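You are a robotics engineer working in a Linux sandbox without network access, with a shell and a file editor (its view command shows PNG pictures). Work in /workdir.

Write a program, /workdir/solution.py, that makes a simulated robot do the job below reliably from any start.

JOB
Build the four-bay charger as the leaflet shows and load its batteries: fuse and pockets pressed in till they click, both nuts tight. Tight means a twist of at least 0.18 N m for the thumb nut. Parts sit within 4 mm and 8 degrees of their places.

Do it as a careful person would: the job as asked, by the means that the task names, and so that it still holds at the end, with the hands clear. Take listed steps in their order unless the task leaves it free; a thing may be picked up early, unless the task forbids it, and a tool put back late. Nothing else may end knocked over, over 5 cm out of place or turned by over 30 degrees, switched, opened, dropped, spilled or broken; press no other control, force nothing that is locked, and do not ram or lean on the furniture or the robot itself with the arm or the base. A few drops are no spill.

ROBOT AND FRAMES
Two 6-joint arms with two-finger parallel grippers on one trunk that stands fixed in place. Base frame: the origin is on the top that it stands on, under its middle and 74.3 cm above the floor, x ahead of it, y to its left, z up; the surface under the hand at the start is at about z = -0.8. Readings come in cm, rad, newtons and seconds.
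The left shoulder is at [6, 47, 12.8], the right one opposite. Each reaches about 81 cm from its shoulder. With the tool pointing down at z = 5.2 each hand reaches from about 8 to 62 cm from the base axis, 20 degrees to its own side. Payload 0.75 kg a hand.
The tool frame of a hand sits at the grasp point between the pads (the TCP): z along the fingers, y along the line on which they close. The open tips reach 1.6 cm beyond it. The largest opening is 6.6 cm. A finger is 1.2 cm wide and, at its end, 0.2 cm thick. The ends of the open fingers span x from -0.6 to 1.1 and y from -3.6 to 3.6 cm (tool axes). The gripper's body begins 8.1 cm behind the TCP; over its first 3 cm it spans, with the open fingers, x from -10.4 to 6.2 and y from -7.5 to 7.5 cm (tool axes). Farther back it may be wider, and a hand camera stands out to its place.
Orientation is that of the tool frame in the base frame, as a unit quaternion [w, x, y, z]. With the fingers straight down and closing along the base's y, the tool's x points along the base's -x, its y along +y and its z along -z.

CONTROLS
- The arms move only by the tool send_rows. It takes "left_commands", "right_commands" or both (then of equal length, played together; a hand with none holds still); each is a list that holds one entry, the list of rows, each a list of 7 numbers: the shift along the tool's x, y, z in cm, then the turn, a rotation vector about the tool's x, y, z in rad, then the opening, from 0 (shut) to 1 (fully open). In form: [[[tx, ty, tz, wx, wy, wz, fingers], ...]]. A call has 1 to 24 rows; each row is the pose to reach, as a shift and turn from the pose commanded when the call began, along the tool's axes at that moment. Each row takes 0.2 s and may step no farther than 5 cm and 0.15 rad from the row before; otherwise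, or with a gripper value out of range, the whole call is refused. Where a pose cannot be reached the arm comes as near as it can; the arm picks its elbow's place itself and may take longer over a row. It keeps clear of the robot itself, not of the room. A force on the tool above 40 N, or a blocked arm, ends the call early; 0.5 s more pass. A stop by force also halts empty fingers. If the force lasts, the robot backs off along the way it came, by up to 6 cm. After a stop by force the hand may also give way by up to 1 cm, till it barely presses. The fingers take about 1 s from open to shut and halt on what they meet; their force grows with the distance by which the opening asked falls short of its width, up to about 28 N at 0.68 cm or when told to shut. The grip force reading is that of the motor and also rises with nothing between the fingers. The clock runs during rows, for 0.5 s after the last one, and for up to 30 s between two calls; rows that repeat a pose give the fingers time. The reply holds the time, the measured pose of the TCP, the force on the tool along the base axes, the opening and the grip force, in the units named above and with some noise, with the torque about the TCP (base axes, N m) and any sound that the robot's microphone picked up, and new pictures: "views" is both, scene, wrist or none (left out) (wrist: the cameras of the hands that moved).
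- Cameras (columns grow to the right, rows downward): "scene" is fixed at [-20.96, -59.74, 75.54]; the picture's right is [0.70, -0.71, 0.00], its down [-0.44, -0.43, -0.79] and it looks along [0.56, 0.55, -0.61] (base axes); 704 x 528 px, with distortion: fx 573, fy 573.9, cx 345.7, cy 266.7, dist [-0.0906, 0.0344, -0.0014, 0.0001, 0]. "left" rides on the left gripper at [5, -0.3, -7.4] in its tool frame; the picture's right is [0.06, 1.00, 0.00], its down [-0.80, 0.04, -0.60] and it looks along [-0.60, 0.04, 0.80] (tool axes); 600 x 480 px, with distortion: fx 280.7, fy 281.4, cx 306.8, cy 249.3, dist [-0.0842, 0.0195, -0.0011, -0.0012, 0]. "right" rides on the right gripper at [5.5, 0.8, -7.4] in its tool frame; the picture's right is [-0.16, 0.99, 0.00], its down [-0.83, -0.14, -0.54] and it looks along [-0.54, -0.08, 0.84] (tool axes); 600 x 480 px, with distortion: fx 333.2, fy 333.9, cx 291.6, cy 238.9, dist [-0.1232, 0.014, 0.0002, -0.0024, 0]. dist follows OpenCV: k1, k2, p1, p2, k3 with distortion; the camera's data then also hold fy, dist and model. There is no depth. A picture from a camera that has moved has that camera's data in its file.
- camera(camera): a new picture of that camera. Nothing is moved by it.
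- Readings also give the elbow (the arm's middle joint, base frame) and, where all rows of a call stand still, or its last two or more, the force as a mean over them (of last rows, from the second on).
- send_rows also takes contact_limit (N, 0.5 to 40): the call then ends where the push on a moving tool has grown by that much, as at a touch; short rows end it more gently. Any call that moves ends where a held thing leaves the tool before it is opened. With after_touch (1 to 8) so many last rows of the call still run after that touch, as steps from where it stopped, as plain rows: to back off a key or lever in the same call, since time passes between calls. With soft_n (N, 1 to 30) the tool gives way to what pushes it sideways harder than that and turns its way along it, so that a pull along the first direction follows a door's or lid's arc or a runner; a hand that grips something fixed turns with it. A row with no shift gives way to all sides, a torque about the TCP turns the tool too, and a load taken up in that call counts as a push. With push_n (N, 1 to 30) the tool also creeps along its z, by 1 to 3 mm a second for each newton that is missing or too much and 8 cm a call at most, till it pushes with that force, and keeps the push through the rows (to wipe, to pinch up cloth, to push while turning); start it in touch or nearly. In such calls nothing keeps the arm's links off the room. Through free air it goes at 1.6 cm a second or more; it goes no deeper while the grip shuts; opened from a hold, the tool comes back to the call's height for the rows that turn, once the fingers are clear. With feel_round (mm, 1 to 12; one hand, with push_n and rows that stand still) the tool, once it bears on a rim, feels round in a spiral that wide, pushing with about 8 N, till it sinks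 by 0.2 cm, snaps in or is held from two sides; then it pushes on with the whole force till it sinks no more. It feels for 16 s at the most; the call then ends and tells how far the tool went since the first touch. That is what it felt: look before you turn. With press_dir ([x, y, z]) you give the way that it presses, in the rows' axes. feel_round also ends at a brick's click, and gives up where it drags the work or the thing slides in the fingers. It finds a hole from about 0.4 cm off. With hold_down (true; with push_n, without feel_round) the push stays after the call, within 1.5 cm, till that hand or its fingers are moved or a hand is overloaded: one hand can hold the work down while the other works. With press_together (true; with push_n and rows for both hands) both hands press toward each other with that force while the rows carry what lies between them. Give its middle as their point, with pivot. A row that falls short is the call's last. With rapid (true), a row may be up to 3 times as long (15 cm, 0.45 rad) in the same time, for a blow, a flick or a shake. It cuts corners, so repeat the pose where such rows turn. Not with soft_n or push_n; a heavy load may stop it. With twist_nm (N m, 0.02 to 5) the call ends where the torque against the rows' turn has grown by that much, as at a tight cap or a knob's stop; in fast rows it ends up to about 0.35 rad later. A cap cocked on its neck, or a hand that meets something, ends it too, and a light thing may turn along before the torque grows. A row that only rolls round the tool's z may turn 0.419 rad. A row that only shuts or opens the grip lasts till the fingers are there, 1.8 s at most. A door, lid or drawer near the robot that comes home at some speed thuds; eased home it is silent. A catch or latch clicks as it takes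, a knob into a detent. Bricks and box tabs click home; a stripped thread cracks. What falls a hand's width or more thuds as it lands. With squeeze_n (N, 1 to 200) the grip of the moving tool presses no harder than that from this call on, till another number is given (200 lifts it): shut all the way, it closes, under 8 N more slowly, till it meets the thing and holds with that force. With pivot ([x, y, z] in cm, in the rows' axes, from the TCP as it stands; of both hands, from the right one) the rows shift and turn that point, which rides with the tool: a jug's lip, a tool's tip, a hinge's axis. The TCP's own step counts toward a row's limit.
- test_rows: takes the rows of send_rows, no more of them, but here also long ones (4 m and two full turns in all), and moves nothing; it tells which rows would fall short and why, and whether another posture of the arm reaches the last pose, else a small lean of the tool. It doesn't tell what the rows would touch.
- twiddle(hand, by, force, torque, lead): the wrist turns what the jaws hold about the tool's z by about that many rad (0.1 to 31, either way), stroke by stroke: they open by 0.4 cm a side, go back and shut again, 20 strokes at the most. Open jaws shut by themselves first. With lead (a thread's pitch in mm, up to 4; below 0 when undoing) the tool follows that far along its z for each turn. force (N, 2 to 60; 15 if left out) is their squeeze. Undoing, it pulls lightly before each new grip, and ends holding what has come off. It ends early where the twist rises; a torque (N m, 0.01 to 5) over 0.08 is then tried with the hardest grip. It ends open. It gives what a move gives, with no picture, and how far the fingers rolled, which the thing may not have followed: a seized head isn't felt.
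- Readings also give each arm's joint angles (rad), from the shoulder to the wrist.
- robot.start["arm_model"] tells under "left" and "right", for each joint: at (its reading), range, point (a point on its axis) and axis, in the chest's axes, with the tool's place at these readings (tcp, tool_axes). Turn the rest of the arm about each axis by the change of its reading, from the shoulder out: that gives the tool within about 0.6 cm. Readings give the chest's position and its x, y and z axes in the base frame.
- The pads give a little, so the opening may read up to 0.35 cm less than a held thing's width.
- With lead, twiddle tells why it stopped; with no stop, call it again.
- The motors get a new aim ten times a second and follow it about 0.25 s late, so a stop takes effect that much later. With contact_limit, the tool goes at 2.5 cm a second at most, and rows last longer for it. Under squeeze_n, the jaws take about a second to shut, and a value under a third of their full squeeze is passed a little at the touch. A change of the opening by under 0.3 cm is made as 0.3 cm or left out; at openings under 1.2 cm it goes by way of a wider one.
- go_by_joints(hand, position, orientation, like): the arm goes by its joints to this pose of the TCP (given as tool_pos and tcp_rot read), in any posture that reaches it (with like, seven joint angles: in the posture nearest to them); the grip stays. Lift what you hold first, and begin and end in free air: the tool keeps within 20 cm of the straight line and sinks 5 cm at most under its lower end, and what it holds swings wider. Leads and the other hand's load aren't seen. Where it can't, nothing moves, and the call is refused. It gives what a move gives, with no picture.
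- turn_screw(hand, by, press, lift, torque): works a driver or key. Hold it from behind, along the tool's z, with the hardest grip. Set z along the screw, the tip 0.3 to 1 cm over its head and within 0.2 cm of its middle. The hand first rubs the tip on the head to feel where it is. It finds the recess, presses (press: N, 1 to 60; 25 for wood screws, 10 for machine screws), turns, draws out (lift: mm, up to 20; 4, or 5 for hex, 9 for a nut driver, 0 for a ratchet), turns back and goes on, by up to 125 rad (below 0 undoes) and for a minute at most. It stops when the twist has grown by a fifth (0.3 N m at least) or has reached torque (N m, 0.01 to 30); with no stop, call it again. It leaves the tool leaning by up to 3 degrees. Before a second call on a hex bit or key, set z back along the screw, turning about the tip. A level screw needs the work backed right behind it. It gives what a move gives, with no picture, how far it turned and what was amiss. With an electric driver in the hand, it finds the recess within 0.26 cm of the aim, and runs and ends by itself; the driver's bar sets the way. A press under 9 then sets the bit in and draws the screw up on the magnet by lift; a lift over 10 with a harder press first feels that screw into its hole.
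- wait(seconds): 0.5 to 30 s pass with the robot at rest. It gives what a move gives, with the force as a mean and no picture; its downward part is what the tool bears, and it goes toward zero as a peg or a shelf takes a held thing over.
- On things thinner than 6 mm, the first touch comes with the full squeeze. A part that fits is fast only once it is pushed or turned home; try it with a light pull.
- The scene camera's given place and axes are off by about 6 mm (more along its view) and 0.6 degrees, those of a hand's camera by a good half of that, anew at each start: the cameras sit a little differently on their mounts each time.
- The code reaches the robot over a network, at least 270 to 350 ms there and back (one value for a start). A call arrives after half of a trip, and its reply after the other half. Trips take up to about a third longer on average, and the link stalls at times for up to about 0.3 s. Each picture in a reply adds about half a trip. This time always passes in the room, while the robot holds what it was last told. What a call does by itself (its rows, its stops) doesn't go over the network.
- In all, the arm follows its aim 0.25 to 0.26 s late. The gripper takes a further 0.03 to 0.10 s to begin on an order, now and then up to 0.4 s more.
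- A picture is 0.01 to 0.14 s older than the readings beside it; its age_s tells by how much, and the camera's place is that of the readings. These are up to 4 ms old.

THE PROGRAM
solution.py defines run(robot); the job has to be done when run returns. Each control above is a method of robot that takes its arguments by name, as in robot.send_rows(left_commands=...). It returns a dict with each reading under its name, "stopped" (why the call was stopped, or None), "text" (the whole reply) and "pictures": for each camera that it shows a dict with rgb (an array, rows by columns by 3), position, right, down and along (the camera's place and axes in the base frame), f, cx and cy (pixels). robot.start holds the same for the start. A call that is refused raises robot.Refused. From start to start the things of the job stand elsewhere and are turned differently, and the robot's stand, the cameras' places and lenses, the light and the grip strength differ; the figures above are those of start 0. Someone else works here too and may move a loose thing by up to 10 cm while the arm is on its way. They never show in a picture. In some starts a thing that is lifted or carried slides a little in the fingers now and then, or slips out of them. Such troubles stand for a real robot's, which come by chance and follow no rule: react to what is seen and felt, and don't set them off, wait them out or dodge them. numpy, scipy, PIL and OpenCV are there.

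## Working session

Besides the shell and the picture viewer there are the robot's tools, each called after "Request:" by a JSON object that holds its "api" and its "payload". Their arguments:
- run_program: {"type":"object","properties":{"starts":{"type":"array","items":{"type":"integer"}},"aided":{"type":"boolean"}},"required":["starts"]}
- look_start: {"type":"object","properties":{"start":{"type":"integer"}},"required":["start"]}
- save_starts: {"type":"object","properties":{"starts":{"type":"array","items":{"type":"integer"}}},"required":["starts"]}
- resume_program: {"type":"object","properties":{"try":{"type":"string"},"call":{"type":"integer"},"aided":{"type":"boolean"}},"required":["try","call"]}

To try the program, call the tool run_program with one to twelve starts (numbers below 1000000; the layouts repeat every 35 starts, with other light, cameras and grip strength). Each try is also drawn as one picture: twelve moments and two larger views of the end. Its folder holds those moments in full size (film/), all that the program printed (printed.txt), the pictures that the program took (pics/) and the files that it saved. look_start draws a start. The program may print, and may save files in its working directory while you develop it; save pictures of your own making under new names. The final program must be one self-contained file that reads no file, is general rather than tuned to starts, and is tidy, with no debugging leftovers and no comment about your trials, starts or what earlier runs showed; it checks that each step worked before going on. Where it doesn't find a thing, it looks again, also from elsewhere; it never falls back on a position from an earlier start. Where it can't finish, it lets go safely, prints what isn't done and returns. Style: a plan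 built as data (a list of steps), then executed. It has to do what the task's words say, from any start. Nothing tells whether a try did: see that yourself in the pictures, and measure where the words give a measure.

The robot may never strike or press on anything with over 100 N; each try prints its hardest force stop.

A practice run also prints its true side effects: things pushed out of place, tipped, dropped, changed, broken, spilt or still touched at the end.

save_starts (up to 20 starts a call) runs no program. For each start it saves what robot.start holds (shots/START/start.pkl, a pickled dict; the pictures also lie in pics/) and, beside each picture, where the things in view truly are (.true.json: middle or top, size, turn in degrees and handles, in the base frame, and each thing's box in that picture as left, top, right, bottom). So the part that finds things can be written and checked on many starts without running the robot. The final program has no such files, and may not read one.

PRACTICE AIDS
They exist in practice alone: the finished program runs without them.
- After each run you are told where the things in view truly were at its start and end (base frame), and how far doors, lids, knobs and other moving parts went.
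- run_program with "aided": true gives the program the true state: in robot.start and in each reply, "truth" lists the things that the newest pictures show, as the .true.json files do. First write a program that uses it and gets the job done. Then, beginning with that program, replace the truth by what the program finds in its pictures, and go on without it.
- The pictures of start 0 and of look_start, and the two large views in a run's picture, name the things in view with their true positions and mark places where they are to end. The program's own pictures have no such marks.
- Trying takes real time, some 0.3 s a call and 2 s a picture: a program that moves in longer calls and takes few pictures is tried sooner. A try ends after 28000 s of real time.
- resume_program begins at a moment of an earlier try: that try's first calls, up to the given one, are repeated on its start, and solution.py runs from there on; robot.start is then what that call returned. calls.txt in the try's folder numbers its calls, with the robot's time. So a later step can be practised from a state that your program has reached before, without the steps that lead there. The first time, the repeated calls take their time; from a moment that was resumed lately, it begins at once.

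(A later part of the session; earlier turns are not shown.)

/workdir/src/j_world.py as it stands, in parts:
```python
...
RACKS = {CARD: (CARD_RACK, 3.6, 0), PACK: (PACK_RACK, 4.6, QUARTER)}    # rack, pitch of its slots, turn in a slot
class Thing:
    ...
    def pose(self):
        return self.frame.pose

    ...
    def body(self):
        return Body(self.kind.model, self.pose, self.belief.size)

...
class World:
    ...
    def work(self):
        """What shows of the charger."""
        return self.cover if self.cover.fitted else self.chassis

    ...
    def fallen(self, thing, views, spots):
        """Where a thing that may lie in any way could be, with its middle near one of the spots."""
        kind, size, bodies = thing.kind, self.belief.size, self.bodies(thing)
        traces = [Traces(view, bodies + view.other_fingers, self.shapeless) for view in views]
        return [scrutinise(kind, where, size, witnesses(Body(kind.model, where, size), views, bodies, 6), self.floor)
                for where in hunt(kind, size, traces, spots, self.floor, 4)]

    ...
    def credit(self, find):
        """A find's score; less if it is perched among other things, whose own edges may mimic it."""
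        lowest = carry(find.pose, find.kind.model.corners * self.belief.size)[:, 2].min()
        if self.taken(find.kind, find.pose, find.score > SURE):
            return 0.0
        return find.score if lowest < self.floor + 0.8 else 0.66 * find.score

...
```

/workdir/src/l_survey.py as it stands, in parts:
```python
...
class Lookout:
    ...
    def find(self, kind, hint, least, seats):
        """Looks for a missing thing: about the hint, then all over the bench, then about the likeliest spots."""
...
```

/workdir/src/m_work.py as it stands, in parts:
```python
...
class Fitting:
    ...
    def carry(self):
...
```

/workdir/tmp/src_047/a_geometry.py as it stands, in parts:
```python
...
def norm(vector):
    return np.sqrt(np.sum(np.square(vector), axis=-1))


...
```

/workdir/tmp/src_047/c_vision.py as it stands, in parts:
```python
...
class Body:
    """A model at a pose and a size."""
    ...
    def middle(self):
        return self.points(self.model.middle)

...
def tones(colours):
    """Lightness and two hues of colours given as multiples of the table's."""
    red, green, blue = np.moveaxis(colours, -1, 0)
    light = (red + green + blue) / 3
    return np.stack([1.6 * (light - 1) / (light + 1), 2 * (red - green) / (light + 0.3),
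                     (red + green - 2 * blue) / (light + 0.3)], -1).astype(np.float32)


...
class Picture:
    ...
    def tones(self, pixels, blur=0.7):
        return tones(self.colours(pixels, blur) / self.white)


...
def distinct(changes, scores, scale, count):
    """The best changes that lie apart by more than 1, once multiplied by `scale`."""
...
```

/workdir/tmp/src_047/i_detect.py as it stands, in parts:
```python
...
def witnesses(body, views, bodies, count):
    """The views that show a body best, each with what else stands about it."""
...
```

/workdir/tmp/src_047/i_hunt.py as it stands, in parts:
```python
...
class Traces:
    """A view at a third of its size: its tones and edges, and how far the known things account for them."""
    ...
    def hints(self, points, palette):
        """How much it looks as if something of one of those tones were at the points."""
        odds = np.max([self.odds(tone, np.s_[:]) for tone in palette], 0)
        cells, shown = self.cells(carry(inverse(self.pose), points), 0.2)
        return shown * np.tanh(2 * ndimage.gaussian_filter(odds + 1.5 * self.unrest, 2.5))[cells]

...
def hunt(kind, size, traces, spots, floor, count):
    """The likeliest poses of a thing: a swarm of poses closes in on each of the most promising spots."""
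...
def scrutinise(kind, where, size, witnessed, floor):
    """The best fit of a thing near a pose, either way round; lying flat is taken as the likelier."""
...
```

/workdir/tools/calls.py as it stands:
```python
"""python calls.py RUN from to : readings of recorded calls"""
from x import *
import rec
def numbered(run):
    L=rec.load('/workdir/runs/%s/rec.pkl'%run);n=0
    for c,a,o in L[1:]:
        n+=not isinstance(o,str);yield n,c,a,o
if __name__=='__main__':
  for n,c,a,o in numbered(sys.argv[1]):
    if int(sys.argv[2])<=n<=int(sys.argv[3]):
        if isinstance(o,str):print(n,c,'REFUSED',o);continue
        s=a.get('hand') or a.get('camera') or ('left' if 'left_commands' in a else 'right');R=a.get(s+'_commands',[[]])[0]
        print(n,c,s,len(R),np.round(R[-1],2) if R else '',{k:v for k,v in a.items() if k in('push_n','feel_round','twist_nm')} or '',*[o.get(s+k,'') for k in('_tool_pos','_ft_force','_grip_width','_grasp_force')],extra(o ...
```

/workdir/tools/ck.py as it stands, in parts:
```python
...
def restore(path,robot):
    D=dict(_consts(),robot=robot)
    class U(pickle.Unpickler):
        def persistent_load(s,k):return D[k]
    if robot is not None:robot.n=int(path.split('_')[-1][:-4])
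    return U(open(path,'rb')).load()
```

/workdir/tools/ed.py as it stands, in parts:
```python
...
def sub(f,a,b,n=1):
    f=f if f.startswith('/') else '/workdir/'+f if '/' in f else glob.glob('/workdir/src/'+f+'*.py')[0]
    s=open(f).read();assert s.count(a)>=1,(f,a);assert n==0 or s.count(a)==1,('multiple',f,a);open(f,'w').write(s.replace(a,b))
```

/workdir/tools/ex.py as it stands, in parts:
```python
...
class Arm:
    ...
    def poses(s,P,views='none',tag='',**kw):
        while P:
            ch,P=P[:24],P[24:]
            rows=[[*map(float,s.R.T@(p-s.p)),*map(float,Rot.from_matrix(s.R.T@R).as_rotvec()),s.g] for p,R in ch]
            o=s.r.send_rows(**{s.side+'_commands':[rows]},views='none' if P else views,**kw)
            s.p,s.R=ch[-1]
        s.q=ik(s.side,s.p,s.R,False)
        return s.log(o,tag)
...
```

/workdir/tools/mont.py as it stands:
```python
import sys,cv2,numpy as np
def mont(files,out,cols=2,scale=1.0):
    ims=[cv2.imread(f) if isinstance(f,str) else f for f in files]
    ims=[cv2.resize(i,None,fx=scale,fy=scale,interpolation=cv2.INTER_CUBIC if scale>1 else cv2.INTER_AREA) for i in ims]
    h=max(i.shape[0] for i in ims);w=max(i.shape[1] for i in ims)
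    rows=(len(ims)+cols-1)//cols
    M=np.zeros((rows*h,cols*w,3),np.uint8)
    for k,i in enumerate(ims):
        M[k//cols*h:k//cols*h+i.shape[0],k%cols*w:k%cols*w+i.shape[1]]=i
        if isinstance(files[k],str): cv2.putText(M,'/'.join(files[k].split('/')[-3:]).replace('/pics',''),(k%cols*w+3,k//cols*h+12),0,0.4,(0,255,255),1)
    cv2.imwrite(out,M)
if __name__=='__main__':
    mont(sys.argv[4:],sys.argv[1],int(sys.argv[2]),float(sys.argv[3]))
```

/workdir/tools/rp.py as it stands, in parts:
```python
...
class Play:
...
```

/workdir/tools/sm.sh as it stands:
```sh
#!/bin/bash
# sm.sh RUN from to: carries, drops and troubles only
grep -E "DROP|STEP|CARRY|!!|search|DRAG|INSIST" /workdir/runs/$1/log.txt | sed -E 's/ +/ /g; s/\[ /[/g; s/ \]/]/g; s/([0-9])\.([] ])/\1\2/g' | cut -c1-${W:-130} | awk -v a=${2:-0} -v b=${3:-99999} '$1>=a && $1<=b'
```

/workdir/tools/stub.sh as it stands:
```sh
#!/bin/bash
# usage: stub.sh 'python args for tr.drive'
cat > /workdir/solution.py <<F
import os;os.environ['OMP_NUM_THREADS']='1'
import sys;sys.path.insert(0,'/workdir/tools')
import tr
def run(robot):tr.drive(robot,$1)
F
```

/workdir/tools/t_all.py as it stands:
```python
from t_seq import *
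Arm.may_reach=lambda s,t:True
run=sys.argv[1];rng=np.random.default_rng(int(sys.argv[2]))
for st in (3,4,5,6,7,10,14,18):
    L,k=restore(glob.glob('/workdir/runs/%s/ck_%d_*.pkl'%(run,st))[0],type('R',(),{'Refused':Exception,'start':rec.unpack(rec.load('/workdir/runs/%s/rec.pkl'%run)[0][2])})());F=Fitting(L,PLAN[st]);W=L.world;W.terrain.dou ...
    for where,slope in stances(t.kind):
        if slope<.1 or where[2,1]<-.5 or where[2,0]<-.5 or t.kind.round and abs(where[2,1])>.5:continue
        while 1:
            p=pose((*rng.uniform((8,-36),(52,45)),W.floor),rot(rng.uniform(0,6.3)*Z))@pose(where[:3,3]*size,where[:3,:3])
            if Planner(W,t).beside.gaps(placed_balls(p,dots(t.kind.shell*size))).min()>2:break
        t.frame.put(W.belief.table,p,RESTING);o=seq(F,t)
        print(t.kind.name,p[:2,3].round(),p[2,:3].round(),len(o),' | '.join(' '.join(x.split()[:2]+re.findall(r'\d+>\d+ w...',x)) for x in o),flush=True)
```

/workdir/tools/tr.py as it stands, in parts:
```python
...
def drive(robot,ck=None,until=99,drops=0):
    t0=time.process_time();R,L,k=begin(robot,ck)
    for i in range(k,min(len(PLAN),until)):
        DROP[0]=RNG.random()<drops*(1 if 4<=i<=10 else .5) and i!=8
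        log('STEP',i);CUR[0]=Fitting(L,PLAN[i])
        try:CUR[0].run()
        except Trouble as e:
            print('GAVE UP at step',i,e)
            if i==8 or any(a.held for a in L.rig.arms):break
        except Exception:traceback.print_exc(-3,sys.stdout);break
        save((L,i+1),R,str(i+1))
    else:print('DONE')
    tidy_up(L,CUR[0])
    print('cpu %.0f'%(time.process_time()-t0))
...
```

```bash
cd /workdir/tools; W=200 ./sm.sh 047_start78 1321; cat ../src/i_hunt.py
```

```text
1321 STEP 18
1321 CARRY pack right via [17 -23] from [27 -7] tilt 54 45 w5.64 cost 21.1
1326 !! The pack: it is not where it was.
1404 search 0.73 [21 0 10] [0.4 -0 0.9] T[1 1 3] t24 | 0.73 [21 0 10] [0.4 -0 0.9] T[1 1 3] t24
1404 CARRY pack right final from [21 2] tilt 24 0 w1.40 cost 3.6
# --------------------------------------------------------------------------
# Finding a thing that has fallen and may lie in any way
# --------------------------------------------------------------------------

class Sketches:
    """A few points on the outline and on the faces of a kind of thing, for each side from which it may be seen."""

    def __init__(self, kind, size, picture, sides=200, points=28):
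        heights = np.linspace(-1, 1, 2 * sides + 1)[1::2]
        self.sides = spins(2, 2.39996 * np.arange(sides)) @ X * np.sqrt(1 - heights ** 2)[:, None] + heights[:, None] * Z
        found = []
        for axes in frames_along(-self.sides, np.zeros(sides)):
            body = Body(kind.model, pose(25 * Z, axes.T) @ pose(-kind.model.middle * size), size)
            outline, surface = Outline(picture, body, [], 60), Surface(picture, body, [])
            edge, face = (np.linspace(0, len(part.point) - 1, points).astype(int) for part in (outline, surface))
            found.append(((np.vstack([outline.point[edge], surface.point[face]]) - 25 * Z) @ axes.T,
                          outline.course[edge] @ axes.T, surface.wanted[face], surface.area))
        self.points, self.courses, self.tones, self.areas = (np.array(column, np.float32) for column in zip(*found))
        self.areas /= self.areas.mean()


class Traces:
    """A view at a third of its size: its tones and edges, and how far the known things account for them."""

    def __init__(self, view, bodies, shapeless):
        picture = self.picture = view.picture
        self.pose, pixels = view.pose, np.stack(np.meshgrid(*(np.arange(1.0, side, 3) for side in picture.extent)), -1)
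        rays, shape = picture.rays(pixels).reshape(-1, 3), pixels.shape[:2]
        far, colours, _, _ = cast(view.fingers + [body.seen_from(self.pose) for body in bodies], rays, picture.up)
        passed = carry(self.pose, rays * np.minimum(np.arange(8, 70, 2)[:, None], far)[..., None])
        vague = ((shapeless.gaps(dots(passed)) < 1) & (passed[..., 2] > -1)).any(0).reshape(shape)
        self.far, self.tones = ndimage.minimum_filter(far.reshape(shape), 2), picture.tones(pixels, 1.0)
        self.explained = np.maximum(likeness(tones(colours / TABLE).reshape(*shape, 3), self.tones, 0.3), 0.8 * vague)
        across, down = (contrast(picture.colours(pixels - way), picture.colours(pixels + way)) for way in 2 * np.eye(2))
        edges = ((across + 1j * down) ** 2).sum(2) / (norm(across) ** 2 + norm(down) ** 2 + 0.1 ** 2)
        edges[vague | (ndimage.morphological_gradient(colours[:, 1].reshape(shape), 3) > 15)] *= 0.3
        self.unrest = np.abs(edges)
        self.edges = {blur: (1 + blur) * ndimage.gaussian_filter(edges, blur) for blur in (0.5, 1.0, 2.0)}

    def cells(self, seen, margin):
        """Where points in the camera's frame fall, and whether they are in view."""
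        pixels = self.picture.project(seen)
        cells = tuple(np.moveaxis(np.clip(pixels, 0, self.picture.extent - 3) // 3, -1, 0)[::-1].astype(int))
        return cells, self.picture.holds(pixels) & (norm(seen) < np.minimum(self.far[cells] - margin, 2 * seen[..., 2]))

    def remoteness(self, spot):
        seen = carry(inverse(self.pose), spot)
        return norm(seen) if self.cells(seen, 0)[1] else np.inf

    def odds(self, wanted, cells):
        """How much better the wanted tones than the known things account for the picture."""
        return np.log((likeness(wanted, self.tones[cells], 0.3) + 0.2) / (self.explained[cells] + 0.3))

    def hints(self, points, palette):
        """How much it looks as if something of one of those tones were at the points."""
        odds = np.max([self.odds(tone, np.s_[:]) for tone in palette], 0)
        cells, shown = self.cells(carry(inverse(self.pose), points), 0.2)
        return shown * np.tanh(2 * ndimage.gaussian_filter(odds + 1.5 * self.unrest, 2.5))[cells]

    def support(self, sketches, middles, turns, blur):
        """How well the view agrees with each of many poses, given as middles and rotation matrices."""
        middles, turns = carry(inverse(self.pose), middles), np.swapaxes(turns, 1, 2) @ self.pose[:3, :3]
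        side = np.argmin((turns @ middles[..., None])[..., 0] @ sketches.sides.T, 1)
        rims, faces = np.split(middles[:, None] + sketches.points[side] @ turns, 2, axis=1)
        courses = sketches.courses[side] @ turns
        along = unit((courses - rims * courses[..., 2:] / rims[..., 2:])[..., :2]) @ (1, 1j)
        (rim, rim_shown), (face, face_shown) = self.cells(rims, 0.4), self.cells(faces, 0.1)
        return (np.mean(rim_shown * -(self.edges[blur][rim] * along.conj() ** 2).real, 1)
                + np.mean(face_shown * self.odds(sketches.tones[side], face), 1) * sketches.areas[side])


def hunt(kind, size, traces, spots, floor, count):
    """The likeliest poses of a thing: a swarm of poses closes in on each of the most promising spots."""
    sketches, radius, random = Sketches(kind, size, traces[0].picture), kind.model.radius * size, np.random.default_rng(0)
    palette = tones(np.unique(kind.model.colours, axis=0) / TABLE)
    hints, found = sum(trace.hints(spots, palette) for trace in traces), []
    for spot in distinct(spots, hints, np.eye(3) / max(0.8 * radius, 2), 3 * count):
        near = sorted(traces, key=lambda trace: trace.remoteness(spot))[:7]
        middles = spot + 0.3 * radius * random.normal(size=(2500, 3))
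        turns = Rotation.random(len(middles), random).as_matrix()
        for blur, scatter in ((2.0, 0.2), (2.0, 0.15), (2.0, 0.1), (1.0, 0.07), (1.0, 0.05), (0.5, 0.03), (0.5, 0)):
            lowest = middles[:, 2] + (turns[:, 2] @ (kind.model.corners - kind.model.middle).T).min(1) * size
            scores = np.mean([trace.support(sketches, middles, turns, blur) for trace in near], 0)
            scores -= 0.5 * np.maximum(floor - 0.2 - lowest, 0)
            parents = np.argsort(-scores)[np.append(np.arange(20), random.integers(20, size=400))]
            steps = scatter * random.normal(size=(len(parents), 6)) * (np.arange(len(parents)) >= 20)[:, None]
            middles = middles[parents] + 0.6 * radius * steps[:, :3]
            turns = turns[parents] @ Rotation.from_rotvec(steps[:, 3:]).as_matrix()
            turns[-60:] = turns[-60:] @ Rotation.create_group("O").as_matrix()[random.integers(24, size=60)]
        found.append((scores.max(), pose(middles[0], turns[0]) @ pose(-kind.model.middle * size)))
    return [where for _, where in sorted(found, key=lambda entry: -entry[0])[:count]]


def levelled(kind, body, floor):
    """The nearest pose in which a thing lies flat; on the floor, if it is near it."""
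    ups = np.array([(turned(turn) @ twin)[2, :3] for turn in FACES_DOWN for twin in kind.twins]) @ body.pose[:3, :3].T
    up = ups[ups[:, 2].argmax()]
    where = swung(body, unit(np.cross(up, Z)) * angle(up, Z))
    gap = carry(where, kind.model.corners * body.size)[:, 2].min() - floor
    return shifted(where, -gap * Z * (gap < 0.6))


def scrutinise(kind, where, size, witnessed, floor):
    """The best fit of a thing near a pose, either way round; lying flat is taken as the likelier."""
    first = examine(kind, where, size, witnessed, False)
    body, finds = Body(kind.model, first.pose, size), [first]
    for axis in (0 * X, X, Y, Z)[:2 if len(kind.twins) > 1 else 4] if first.score > DOUBTFUL / 3 else ():
        free = examine(kind, swung(body, math.pi * body.pose[:3, :3] @ axis), size, witnessed, False)
        flat = examine(kind, levelled(kind, Body(kind.model, free.pose, size), floor), size, witnessed)
        finds += [free, Find(kind, flat.pose, 1.1 * flat.score)]
    return max(finds, key=lambda find: find.score)
```

```bash
cd /workdir/tools; cat > /tmp/t.py <<'E'
from rp import *
import dev
run='047_start78'
for n in (1194,1258,1345):
    W,t,V,spots,T=restore('/workdir/runs/%s/ck_hunt_%d.pkl'%(run,n),Play(run))
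    T=[x for x in T if x['name']=='training pack' and x.get('tilt',0)>5];print(n,len(V),T[-1]['centre'],T[-1]['tilt'],t.body.middle.round())
    kind,size,bodies=t.kind,W.belief.size,W.bodies(t)
    traces=[Traces(v,bodies+v.other_fingers,W.shapeless) for v in V]
    palette=tones(np.unique(kind.model.colours,axis=0)/TABLE);h=sum(x.hints(spots,palette) for x in traces)
    print([ (s.round().tolist(),round(float(h[norm(spots-s).argmin()]),1)) for s in distinct(spots,h,np.eye(3)/max(.8*kind.model.radius*size,2),12)])
    print(h[norm(spots-T[-1]['centre']).argmin()])
    print([(round(f.score,2),carry(f.pose,kind.model.middle).round().tolist(),f.pose[2,:3].round(1).tolist(),round(W.credit(f),2)) for f in W.fallen(t,V,spots)])
E
OMP_NUM_THREADS=1 python3 - < /tmp/t.py
```

```text
1194 7 [24.8, -5.5, 9.5] 24 [26. -4. 21.]
[([26.0, -11.0, 4.0], 5.0), ([21.0, -7.0, 8.0], 4.9), ([18.0, -4.0, 6.0], 4.8), ([25.0, -9.0, 7.0], 4.8), ([26.0, -9.0, -1.0], 4.6), ([29.0, -4.0, -1.0], 4.4), ([24.0, -13.0, -1.0], 4.2), ([26.0, -5.0, 10.0], 4.1), ([23.0, -8.0, 11.0], 4.0), ([17.0, -8.0, 10.0], 4.0), ([28.0, -7.0, 2.0], 3.9), ([16.0, -13.0, 6.0], 3.5)]
1.628143428524314
[(0.11, [26.0, -7.0, 4.0], [-0.2, 0.3, -0.9], 0.0), (0.4, [24.0, -10.0, 2.0], [-0.0, -0.0, -1.0], 0.0), (0.32, [26.0, -8.0, 2.0], [0.0, 0.0, -1.0], 0.0), (0.07, [27.0, -6.0, 3.0], [-0.1, 0.3, -0.9], 0.0)]
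1258 24 [24.8, -5.5, 9.5] 24 [26. -4. 21.]
[([28.0, -8.0, 1.0], 7.7), ([25.0, -11.0, -1.0], 7.0), ([23.0, -16.0, 0.0], 7.0), ([47.0, -1.0, 2.0], 6.0), ([28.0, -11.0, 3.0], 5.9), ([25.0, -14.0, 2.0], 5.6), ([38.0, -35.0, 1.0], 5.5), ([43.0, -35.0, 2.0], 5.4), ([28.0, -8.0, 5.0], 5.2), ([27.0, -4.0, 9.0], 5.0), ([48.0, -5.0, 0.0], 5.0), ([48.0, 3.0, 2.0], 4.9)]
3.2180283938671272
[(0.44, [25.0, -8.0, 3.0], [0.0, -0.0, -1.0], 0.0), (0.57, [26.0, -5.0, 3.0], [-0.0, -0.0, -1.0], 0.57), (0.38, [24.0, -12.0, 4.0], [0.0, -0.0, 1.0], 0.0), (0.46, [25.0, -8.0, 3.0], [0.0, -0.0, -1.0], 0.0)]
1345 7 [20.5, 0.1, 9.5] 24 [26. -7.  2.]
[([20.0, 0.0, 14.0], 5.7), ([21.0, -2.0, 11.0], 5.5), ([22.0, 1.0, 10.0], 5.4), ([13.0, 2.0, 10.0], 5.4), ([23.0, -5.0, 4.0], 5.2), ([17.0, 1.0, 8.0], 4.9), ([17.0, -2.0, 6.0], 4.7), ([14.0, -0.0, 6.0], 4.7), ([12.0, -5.0, 8.0], 4.6), ([23.0, -8.0, 2.0], 4.6), ([18.0, 4.0, 6.0], 4.4), ([22.0, -8.0, 7.0], 4.3)]
3.3355841355350466
[(0.64, [21.0, 0.0, 10.0], [0.4, -0.0, 0.9], 0.42), (0.64, [21.0, 0.0, 10.0], [0.4, -0.0, 0.9], 0.42), (0.64, [21.0, 0.0, 10.0], [0.4, -0.0, 0.9], 0.42), (0.64, [21.0, 0.0, 10.0], [0.4, -0.0, 0.9], 0.42)]
```

```bash
cd /workdir/tools; cat > /tmp/e.py <<'E'
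from ed import sub
sub('j_','''        """Whether a thing at that pose would stand in something else; one that is surely seen may be in the work."""
        hosts = {thing.kind for thing in self.things if sure and thing.fitted} - {kind} | set(RACKS.get(kind, ())[:1])
''','''        """Whether a thing at that pose would stand in something else; one that is surely seen may be in the work."""
        hosts = {thing.kind for thing in self.things if sure and thing.fitted} - {kind} | set(RACKS.get(kind, ())[:1])
        if not self.perched(kind, where):
            hosts.discard(COVER)
''')
sub('j_','''    def taken(self, kind, where, sure=False):''','''    def perched(self, kind, where):
        return carry(where, kind.model.corners * self.belief.size)[:, 2].min() > self.floor + 0.8

    def taken(self, kind, where, sure=False):''')
sub('j_','''        lowest = carry(find.pose, find.kind.model.corners * self.belief.size)[:, 2].min()
''','')
sub('j_','''        return find.score if lowest < self.floor + 0.8 else 0.66 * find.score''','''        return 0.66 * find.score if self.perched(find.kind, find.pose) else find.score''')
sub('j_','''        return [scrutinise(kind, where, size, witnesses(Body(kind.model, where, size), views, bodies, 6), self.floor)
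                for where in hunt(kind, size, traces, spots, self.floor, 4)]''','''        free = [where for where in hunt(kind, size, traces, spots, self.floor, 14) if not self.taken(kind, where, True)]
        return [scrutinise(kind, where, size, witnesses(Body(kind.model, where, size), views, bodies, 6), self.floor)
                for where in free[:5]]''')
sub('i_hunt','2), 3 * count):','2), count):')
sub('i_hunt','key=lambda entry: -entry[0])[:count]]','key=lambda entry: -entry[0])]')
E
grep -c "def perched" ../src/j_world.py || python3 - < /tmp/e.py; sed -i '/traces=\[/d;/palette=/d;/distinct(spots/d;/print(h\[/d' /tmp/t.py;  OMP_NUM_THREADS=1 python3 - < /tmp/t.py; cat /tmp/all1.txt /tmp/all2.txt
```

```text
0
1194 7 [24.8, -5.5, 9.5] 24 [26. -4. 21.]
[(0.71, [25.0, -5.0, 10.0], [0.4, -0.0, 0.9], 0.47), (0.32, [24.0, -7.0, 10.0], [0.0, 0.0, 1.0], 0.0), (0.08, [17.0, -6.0, 6.0], [-0.0, 1.0, -0.2], 0.0), (0.46, [19.0, -6.0, 4.0], [0.0, -0.0, -1.0], 0.0), (0.27, [17.0, -10.0, 5.0], [-0.3, 0.8, -0.5], 0.0)]
1258 24 [24.8, -5.5, 9.5] 24 [26. -4. 21.]
[(0.71, [25.0, -5.0, 10.0], [0.4, -0.0, 0.9], 0.47), (0.65, [25.0, -5.0, 10.0], [0.4, -0.0, 0.9], 0.43), (0.35, [41.0, -36.0, 1.0], [0.0, 1.0, 0.0], 0.23), (0.35, [41.0, -36.0, 1.0], [0.0, 1.0, 0.0], 0.23), (0.26, [47.0, -2.0, 5.0], [-0.3, 0.3, -0.9], 0.17)]
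1345 7 [20.5, 0.1, 9.5] 24 [26. -7.  2.]
[(0.64, [21.0, 0.0, 10.0], [0.4, -0.0, 0.9], 0.42), (0.64, [21.0, 0.0, 10.0], [0.4, -0.0, 0.9], 0.42), (0.64, [21.0, 0.0, 10.0], [0.4, -0.0, 0.9], 0.42), (0.64, [21.0, 0.0, 10.0], [0.4, -0.0, 0.9], 0.42), (0.41, [14.0, -2.0, 5.0], [0.2, 0.8, -0.6], 0.0)]
card [31. 41.] [0. 0. 1.] 2 l 8 0>0 w0.8 | r 3 0>0 w0.8
card [45. -5.] [0. 1. 0.] 2 l 11 45>45 w0.8 | r 3 0>0 w0.8
card [ 7. 25.] [1. 0. 0.] 1 l 14 45>45 w4.4
power supply [23. 28.] [0. 0. 1.] 1 l 4 15>15 w3.8
power supply [21.  5.] [0. 1. 0.] 2 l 14 45>45 w3.2 | r 7 60>30 w3.8
power supply [8. 7.] [1. 0. 0.] 1 r 7 60>30 w3.8
power supply [11. 16.] [ 0.  0. -1.] 2 l 12 38>52 w3.8 | r 7 60>30 w3.8
capacitor [15. 30.] [0. 0. 1.] 1 l 8 37>38 w1.9
capacitor [ 17. -31.] [1. 0. 0.] 1 r 6 45>45 w1.9
capacitor [46. 35.] [ 0.  0. -1.] 2 l 13 45>45 w1.9 | r 6 45>45 w1.9
fan [40. 32.] [0. 0. 1.] 1 l 7 38>37 w3.8
fan [19. 16.] [0. 1. 0.] 2 l 9 45>45 w1.1 | r 3 0>0 w3.8
fan [11. 18.] [1. 0. 0.] 2 l 11 37>52 w3.8 | r 3 0>0 w3.8
fan [44. 36.] [ 0.  0. -1.] 3 l 19 53>38 w3.8 | l 11 45>45 w3.8 | r 3 0>0 w3.8
fuse [17. 27.] [0. 1. 0.] 2 l 10 0>0 w3.2 | r 7 45>45 w0.8
fuse [ 45. -32.] [1. 0. 0.] 3 r 21 0>0 w2.8 | l 14 37>52 w3.2 | r 7 45>45 w0.8
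fuse [  8. -15.] [ 0.  0. -1.] 2 r 13 45>45 w0.8 | r 6 45>45 w0.8
nut [13. 15.] [0. 0. 1.] 2 l 7 0>0 w2.2 | r 4 0>0 w2.2
nut [39. 17.] [1. 0. 0.] 3 l 16 0>0 w2.2 | l 9 45>45 w2.2 | r 4 0>0 w2.2
nut [46. 15.] [ 0.  0. -1.] 3 l 19 45>45 w2.2 | l 10 45>45 w2.2 | r 4 0>0 w2.2
pocket [23.  8.] [0. 0. 1.] 1 r 3 8>8 w2.2
pocket [ 13. -15.] [0. 1. 0.] 2 r 14 23>68 w3.3 | r 6 53>37 w2.2
pocket [25. 18.] [1. 0. 0.] 1 l 8 52>37 w2.2
pocket [34. 32.] [ 0.  0. -1.] 2 l 12 45>45 w2.2 | l 7 53>37 w2.2
pack [ 13. -20.] [0. 0. 1.] 1 r 3 0>0 w1.4
pack [54. 28.] [0. 1. 0.] 2 l 14 37>53 w5.6 | r 3 0>0 w1.4
pack [41. 12.] [ 0.  0. -1.] 2 l 20 53>38 w5.6 | r 11 37>52 w5.6
card [12. 13.] [0. 0. 1.] 1 l 3 0>0 w0.8
card [35. 11.] [0. 1. 0.] 2 r 14 34>61 w0.9 | r 3 0>0 w0.8
card [35. 41.] [1. 0. 0.] 3 l 23 0>0 w4.4 | l 16 37>52 w4.4 | l 3 0>0 w0.8
power supply [25. 43.] [0. 0. 1.] 1 l 3 0>0 w3.8
power supply [36.  6.] [0. 1. 0.] 2 l 13 37>53 w3.3 | l 6 60>30 w3.8
power supply [40.  9.] [1. 0. 0.] 2 l 10 0>0 w3.8 | l 6 60>30 w3.8
power supply [30. 42.] [ 0.  0. -1.] 2 l 12 37>52 w3.8 | l 6 60>30 w3.8
capacitor [38.  9.] [0. 0. 1.] 1 l 3 0>0 w1.9
capacitor [21. 37.] [1. 0. 0.] 2 l 12 15>15 w1.9 | l 6 45>45 w1.9
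capacitor [ 35. -13.] [ 0.  0. -1.] 2 r 14 38>52 w1.9 | r 7 53>37 w1.9
fan [26. 43.] [0. 0. 1.] 1 l 3 0>0 w3.8
fan [ 31. -11.] [0. 1. 0.] 1 r 8 52>37 w1.1
fan [25. 21.] [1. 0. 0.] 3 l 15 0>0 w3.8 | l 10 30>60 w3.8 | l 3 0>0 w3.8
fan [29. 12.] [ 0.  0. -1.] 2 r 16 45>45 w1.1 | r 8 53>37 w1.1
fuse [39.  5.] [0. 1. 0.] 2 l 11 0>0 w3.2 | r 7 52>37 w0.8
fuse [48. 43.] [1. 0. 0.] 2 l 16 45>45 w3.2 | r 7 52>37 w0.8
fuse [52. 42.] [ 0.  0. -1.] 2 l 16 37>52 w0.8 | r 7 45>45 w0.8
nut [ 18. -31.] [0. 0. 1.] 1 r 4 0>0 w2.2
nut [ 24. -28.] [1. 0. 0.] 3 r 15 0>0 w2.2 | r 9 45>45 w2.2 | r 4 0>0 w2.2
nut [10. 14.] [ 0.  0. -1.] 3 l 18 45>45 w2.2 | l 9 45>45 w2.2 | l 4 0>0 w2.2
pocket [37. 40.] [0. 0. 1.] 1 l 4 8>7 w2.2
pocket [ 37. -17.] [0. 1. 0.] 2 r 13 45>45 w3.3 | r 7 60>30 w2.2
pocket [ 35. -22.] [1. 0. 0.] 2 r 10 0>0 w2.2 | r 7 60>30 w2.2
pocket [ 15. -21.] [ 0.  0. -1.] 2 r 14 45>45 w2.2 | r 7 60>30 w2.2
pack [ 26. -14.] [0. 0. 1.] 1 r 3 0>0 w1.4
pack [13. 25.] [0. 1. 0.] 2 l 13 37>52 w5.6 | l 3 0>0 w1.4
pack [ 21. -31.] [ 0.  0. -1.] 2 r 20 45>45 w5.6 | r 11 37>52 w5.6
```

```bash
cd /workdir/tools; cat > /tmp/e.py <<'E'
from ed import sub
sub('j_','''        free = [where for where in hunt(kind, size, traces, spots, self.floor, 14) if not self.taken(kind, where, True)]
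''','''        poses = hunt(kind, size, traces, spots, self.floor, 14)
        free = [where for where in poses[2:] if thing.found or not self.taken(kind, where, sure=True)]
''')
sub('j_','for where in free[:5]]','for where in poses[:2] + free[:3]]')
sub('tools/tr.py','drops*(1 if 4<=i<=10 else .5)','drops*(1.5 if i in(7,9,10) else 1 if i<=10 else .5)')
E
grep -c "poses\[2:\]" ../src/j_world.py || python3 - < /tmp/e.py; OMP_NUM_THREADS=1 python3 - < /tmp/t.py; ./stub.sh "None,99,0.18"; cat ../solution.py; cat build.sh
```

```text
0
1194 7 [24.8, -5.5, 9.5] 24 [26. -4. 21.]
[(0.11, [26.0, -7.0, 4.0], [-0.2, 0.3, -0.9], 0.0), (0.4, [24.0, -10.0, 2.0], [-0.0, -0.0, -1.0], 0.0), (0.71, [25.0, -5.0, 10.0], [0.4, -0.0, 0.9], 0.47), (0.32, [24.0, -7.0, 10.0], [0.0, 0.0, 1.0], 0.0), (0.08, [17.0, -6.0, 6.0], [-0.0, 1.0, -0.2], 0.0)]
1258 24 [24.8, -5.5, 9.5] 24 [26. -4. 21.]
[(0.44, [25.0, -8.0, 3.0], [0.0, -0.0, -1.0], 0.0), (0.71, [25.0, -5.0, 10.0], [0.4, -0.0, 0.9], 0.47), (0.65, [25.0, -5.0, 10.0], [0.4, -0.0, 0.9], 0.43), (0.35, [41.0, -36.0, 1.0], [0.0, 1.0, 0.0], 0.23), (0.35, [41.0, -36.0, 1.0], [0.0, 1.0, 0.0], 0.23)]
1345 7 [20.5, 0.1, 9.5] 24 [26. -7.  2.]
[(0.64, [21.0, 0.0, 10.0], [0.4, -0.0, 0.9], 0.42), (0.64, [21.0, 0.0, 10.0], [0.4, -0.0, 0.9], 0.42), (0.64, [21.0, 0.0, 10.0], [0.4, -0.0, 0.9], 0.42), (0.64, [21.0, 0.0, 10.0], [0.4, -0.0, 0.9], 0.42), (0.41, [14.0, -2.0, 5.0], [0.2, 0.8, -0.6], 0.0)]
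import os;os.environ['OMP_NUM_THREADS']='1'
import sys;sys.path.insert(0,'/workdir/tools')
import tr
def run(robot):tr.drive(robot,None,99,0.18)
#!/bin/bash
cd /workdir; python - <<'F'
import glob,re
s='\n\n\n'.join(open(f).read().strip('\n') for f in sorted(glob.glob('src/*.py')))+'\n'
open('solution.py','w').write(s);compile(s,'solution.py','exec');print(len(s.split('\n')),'lines')
F
```

```bash
cd /workdir/tools; ./build.sh; head -40 ../solution.py
```

```text
3009 lines
"""Builds the four-bay charger and loads its batteries.

The hand cameras find the parts by fitting solid models to their pictures.  One
Kalman filter holds the parts' poses and the errors of both arms.  Each step of
PLAN fetches a part, sets it down for a new grip where it has to be turned over
or is out of reach, puts it into its seat and checks that it sits there.
"""
import functools
import itertools
import math
import re
from dataclasses import dataclass, field

import cv2
import numpy as np
from scipy import ndimage
from scipy.sparse.csgraph import dijkstra
from scipy.spatial import ConvexHull
from scipy.spatial.transform import Rotation

# --------------------------------------------------------------------------
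# Poses (4 x 4 matrices; lengths in cm, angles in rad)
# --------------------------------------------------------------------------

DEG, QUARTER = math.pi / 180, math.pi / 2
X, Y, Z = np.eye(3)
FACES_DOWN = [0 * X, QUARTER * X, -QUARTER * X, QUARTER * Y, -QUARTER * Y, math.pi * X]    # a turn for each side of a box


def rot(vector):
    return cv2.Rodrigues(np.asarray(vector, float))[0]


def rotvec(matrix):
    axis = np.array([matrix[2, 1] - matrix[1, 2], matrix[0, 2] - matrix[2, 0],
                     matrix[1, 0] - matrix[0, 1]]) / 2
    sine = math.sqrt(axis @ axis)
    cosine = (matrix[0, 0] + matrix[1, 1] + matrix[2, 2] - 1) / 2
    if sine > 1e-4:
        return axis * (math.atan2(sine, cosine) / sine)
```

Request:
{"api": "run_program", "payload": {"starts": [5,7]}}

```text
start 5: the program ran to its end; ended at 2323 s after 1191 calls; force stops 0; side effects: none; picture: runs/048_start5/film.png
truly, at the start (base frame, cm): charger chassis middle [29.7, -0.2, 3.1], turned -86.0 degrees; power supply middle [12.8, 5.3, 1.2], turned 87.0 degrees; circuit card middle [48.5, 11.1, 2.1], turned 69.0 degrees; circuit card middle [47.2, 7.9, 2.1], turned 69.0 degrees; circuit card middle [45.9, 4.6, 2.1], turned 69.0 degrees; circuit card middle [44.6, 1.3, 2.1], turned 69.0 degrees; cooling fan middle [16.2, -22.2, 1.5], turned 8.0 degrees; capacitor middle [57.6, -22.5, 1.2], turned -20.0 degrees; charger cover middle [47.6, 38.6, 3.3], turned -149.0 degrees; training pack middle [29.2, -35.3, 3.7], turned 114.0 degrees; training pack middle [33.3, -33.5, 3.7], turned 114.0 degrees; training pack middle [37.3, -31.6, 3.7], turned 114.0 degrees; training pack middle [41.4, -29.8, 3.7], turned 114.0 degrees; fuse middle [22.6, -31.1, 0.0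], turned -98.0 degrees; thumb nut middle [13.2, -2.0, 0.3], turned 148.0 degrees; thumb nut middle [46.2, -22.6, 0.3], turned -83.0 degrees
truly, at the end (base frame, cm): charger chassis middle [29.5, 0.0, 3.1], turned -84.0 degrees; charger cover middle [29.5, 0.0, 4.1], turned 96.0 degrees; training pack middle [33.7, 4.5, 9.4], turned -85.0 degrees; training pack middle [24.6, 3.6, 9.4], turned -84.0 degrees; training pack middle [34.5, -3.4, 9.4], turned -85.0 degrees; training pack middle [25.3, -4.3, 9.4], turned -84.0 degrees; thumb nut middle [28.6, 8.6, 6.2], turned -164.0 degrees; thumb nut middle [30.3, -8.5, 6.2], turned -57.0 degrees; battery pocket middle [25.4, -4.4, 6.4], turned -85.0 degrees; battery pocket middle [34.5, -3.5, 6.4], turned 96.0 degrees; battery pocket middle [33.7, 4.5, 6.4], turned 96.0 degrees; battery pocket middle [24.6, 3.6, 6.4], turned 95.0 degrees; knurled collar middle [38.7, -39.8, 0.2], turned 32.0 degrees; cross hub middle [22.9, -44.4, 0.4], turned -93.0 degrees; copper sleeve middle [29.5, -58.7, 2.3], turned -31.0 degrees; battery holder middle [35.3, -32.6, 0.6], turned 24.0 degrees
The pocket: it slipped in the fingers.
The charger is built and loaded.

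start 7: the program ran to its end; ended at 2281 s after 1164 calls; force stops 0; side effects: none; picture: runs/048_start7/film.png
truly, at the start (base frame, cm): charger chassis middle [26.8, 13.8, 2.9], turned -84.0 degrees; power supply middle [30.3, -6.0, 1.0], turned -137.0 degrees; circuit card middle [40.1, 26.4, 1.8], turned 81.0 degrees; circuit card middle [39.6, 23.0, 1.8], turned 81.0 degrees; circuit card middle [39.1, 19.7, 1.8], turned 81.0 degrees; circuit card middle [39.6, 17.4, 1.8], turned -95.0 degrees; cooling fan middle [48.0, -11.7, 1.3], turned 168.0 degrees; capacitor middle [38.5, 5.9, 1.0], turned 24.0 degrees; charger cover middle [34.9, 55.8, 3.0], turned -76.0 degrees; training pack middle [27.1, -24.1, 3.4], turned 90.0 degrees; training pack middle [31.4, -24.1, 3.4], turned 90.0 degrees; training pack middle [35.7, -24.1, 3.4], turned 90.0 degrees; training pack middle [40.1, -24.1, 3.4], turned 90.0 degrees; fuse middle [40.3, 1.9, -0.2], turned -92.0 degrees; thumb nut middle [41.8, -11.0, 0.1], turned -115.0 degrees; thumb nut middle [23.3, 0.5, 0.1], turned -137.0 degrees
truly, at the end (base frame, cm): charger chassis middle [26.4, 14.2, 2.9], turned -86.0 degrees; charger cover middle [26.4, 14.2, 3.8], turned 94.0 degrees; training pack middle [30.5, 18.4, 8.9], turned -87.0 degrees; training pack middle [21.8, 17.8, 8.9], turned -86.0 degrees; training pack middle [31.1, 10.7, 8.9], turned -86.0 degrees; training pack middle [22.3, 10.0, 8.9], turned -86.0 degrees; thumb nut middle [26.9, 6.0, 5.9], turned -1.0 degrees; thumb nut middle [25.9, 22.5, 5.9], turned -141.0 degrees; battery pocket middle [22.2, 10.0, 6.0], turned -86.0 degrees; battery pocket middle [31.1, 10.6, 6.0], turned -86.0 degrees; battery pocket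 middle [21.7, 17.7, 6.0], turned 94.0 degrees; battery pocket middle [30.5, 18.3, 6.0], turned -86.0 degrees; clamp disc middle [33.9, -45.6, 0.1], turned -101.0 degrees; insulator middle [42.6, -41.0, 0.3], turned -89.0 degrees; knurled collar middle [36.9, -33.5, 0.1], turned 67.0 degrees; cross hub middle [22.8, -34.8, 0.3], turned -55.0 degrees
The capacitor: it is not where it was.
The charger is built and loaded.
```

```bash
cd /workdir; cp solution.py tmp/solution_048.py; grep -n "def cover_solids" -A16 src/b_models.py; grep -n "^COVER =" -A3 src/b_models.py
```

```text
36:def cover_solids():
37-    top = (COVER_TOP - 0.03, COVER_TOP)
38-    solids = frame(0, 0, 20.4, 14.4, 0.3, (0, COVER_TOP), SLATE)
39-    solids += [block((-10.5, 10.5), ys, top, SLATE) for ys in ((-7.5, -5.63), (-3.77, 3.77), (5.63, 7.5))]
40-    solids += [block(xs, (-7.5, 7.5), top, SLATE) for xs in ((-10.5, -7.15), (-1.05, 1.05), (7.15, 10.5))]
41-    solids += [rod(*stud, 0.84, (COVER_TOP - 0.02, COVER_TOP + 0.005), BLACK) for stud in STUDS]
42-    return solids + [loft([(7.82, 1.23, COVER_TOP), (7.82, 1.23, 7.54), (7.5, 0.9, 7.7)], BLACK),
43-                     box(0, 0, 20.4, 14.4, (0, 0.01), SLATE, False)]
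44-
45-
46-def card_solids():
47-    return [box(0, 0, 0.7, 4.6, (0, 1.15), IVORY), box(0, 0, 0.16, 4.6, (1.15, 4.0), GREEN),
48-            box(0, 0, 0.8, 2.2, (2.07, 3.8), BLACK)]
49-
50-
51-def supply_solids():
52-    holes = [box(0.7 * i, 0.8 * j - 1.2, 0.34, 0.34, (3.3, 3.405), GREY) for i in range(-5, 6) for j in range(4)]
114:COVER = Kind("cover", cover_solids(), [(0, 0, 21, 15, 0, COVER_TOP), (0, 0, 7.8, 1.2, 0, 7.7)], mass=0.2)
115-STUD = Kind("stud", [cone(0, 0, [(0.59, -0.3), (0.59, 1.05), (0.47, 1.3)], WHITE)], [(0, 0, 0.5, 0.5, 0, 1.3)], 12)
116-CARD = Kind("card", card_solids(), [(0, 0, 0.7, 4.6, 0, 1.2), (0, 0, 0.4, 4.6, 0, 4), (0, 0, 0.8, 2.2, 0, 3.8)])
117-SUPPLY = Kind("power supply", supply_solids(), mass=0.1)
```

View /workdir/runs/048_start5/film.png

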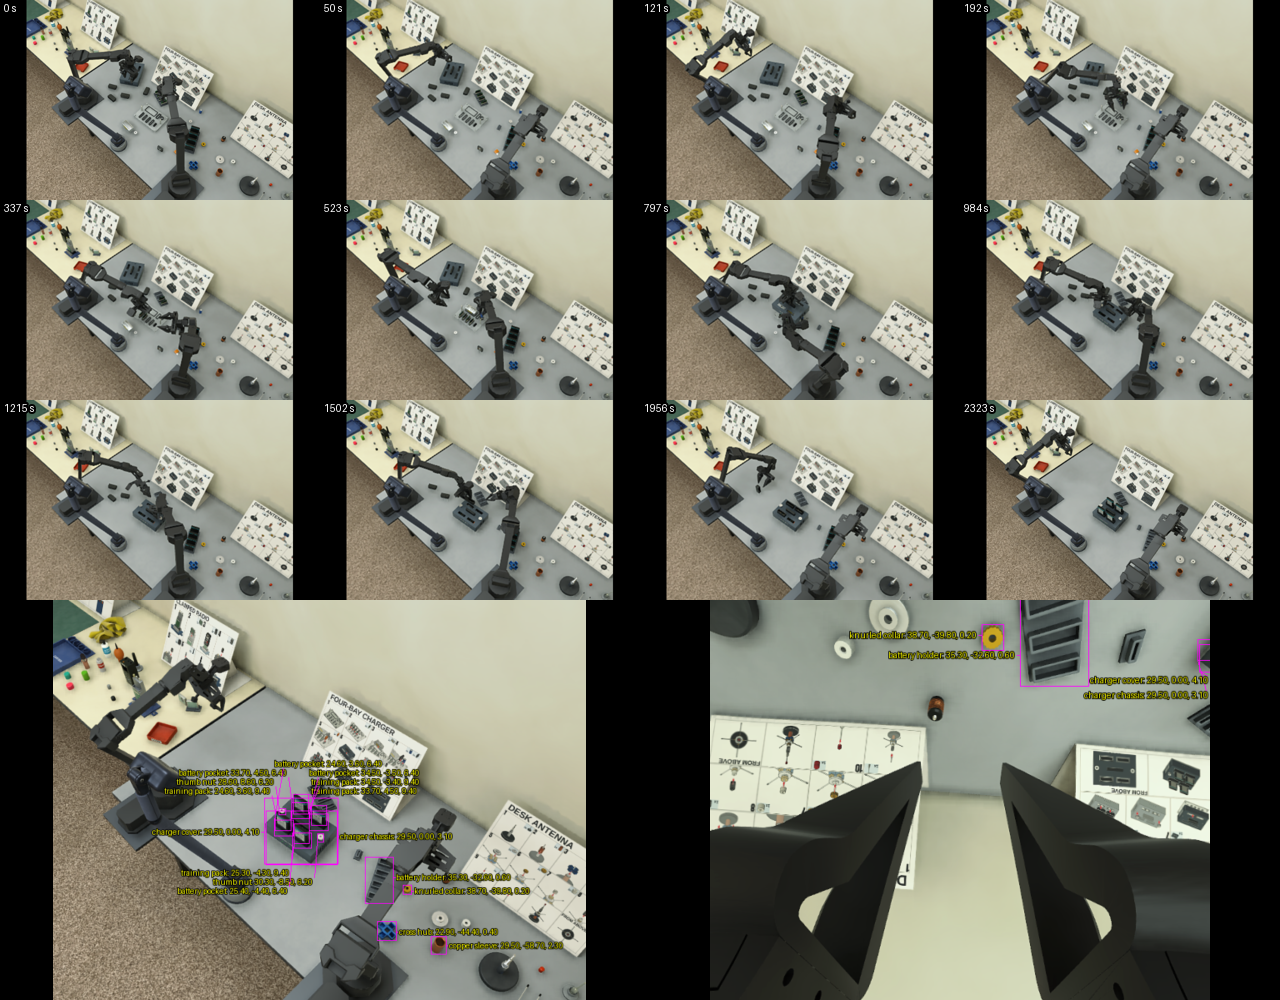

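```bash
cd /workdir; cd tools; ./stub.sh "None,99,0.18"; rm -rf ../tmp/src_049; cp -r ../src ../tmp/src_049
```

```text
(no output)
```

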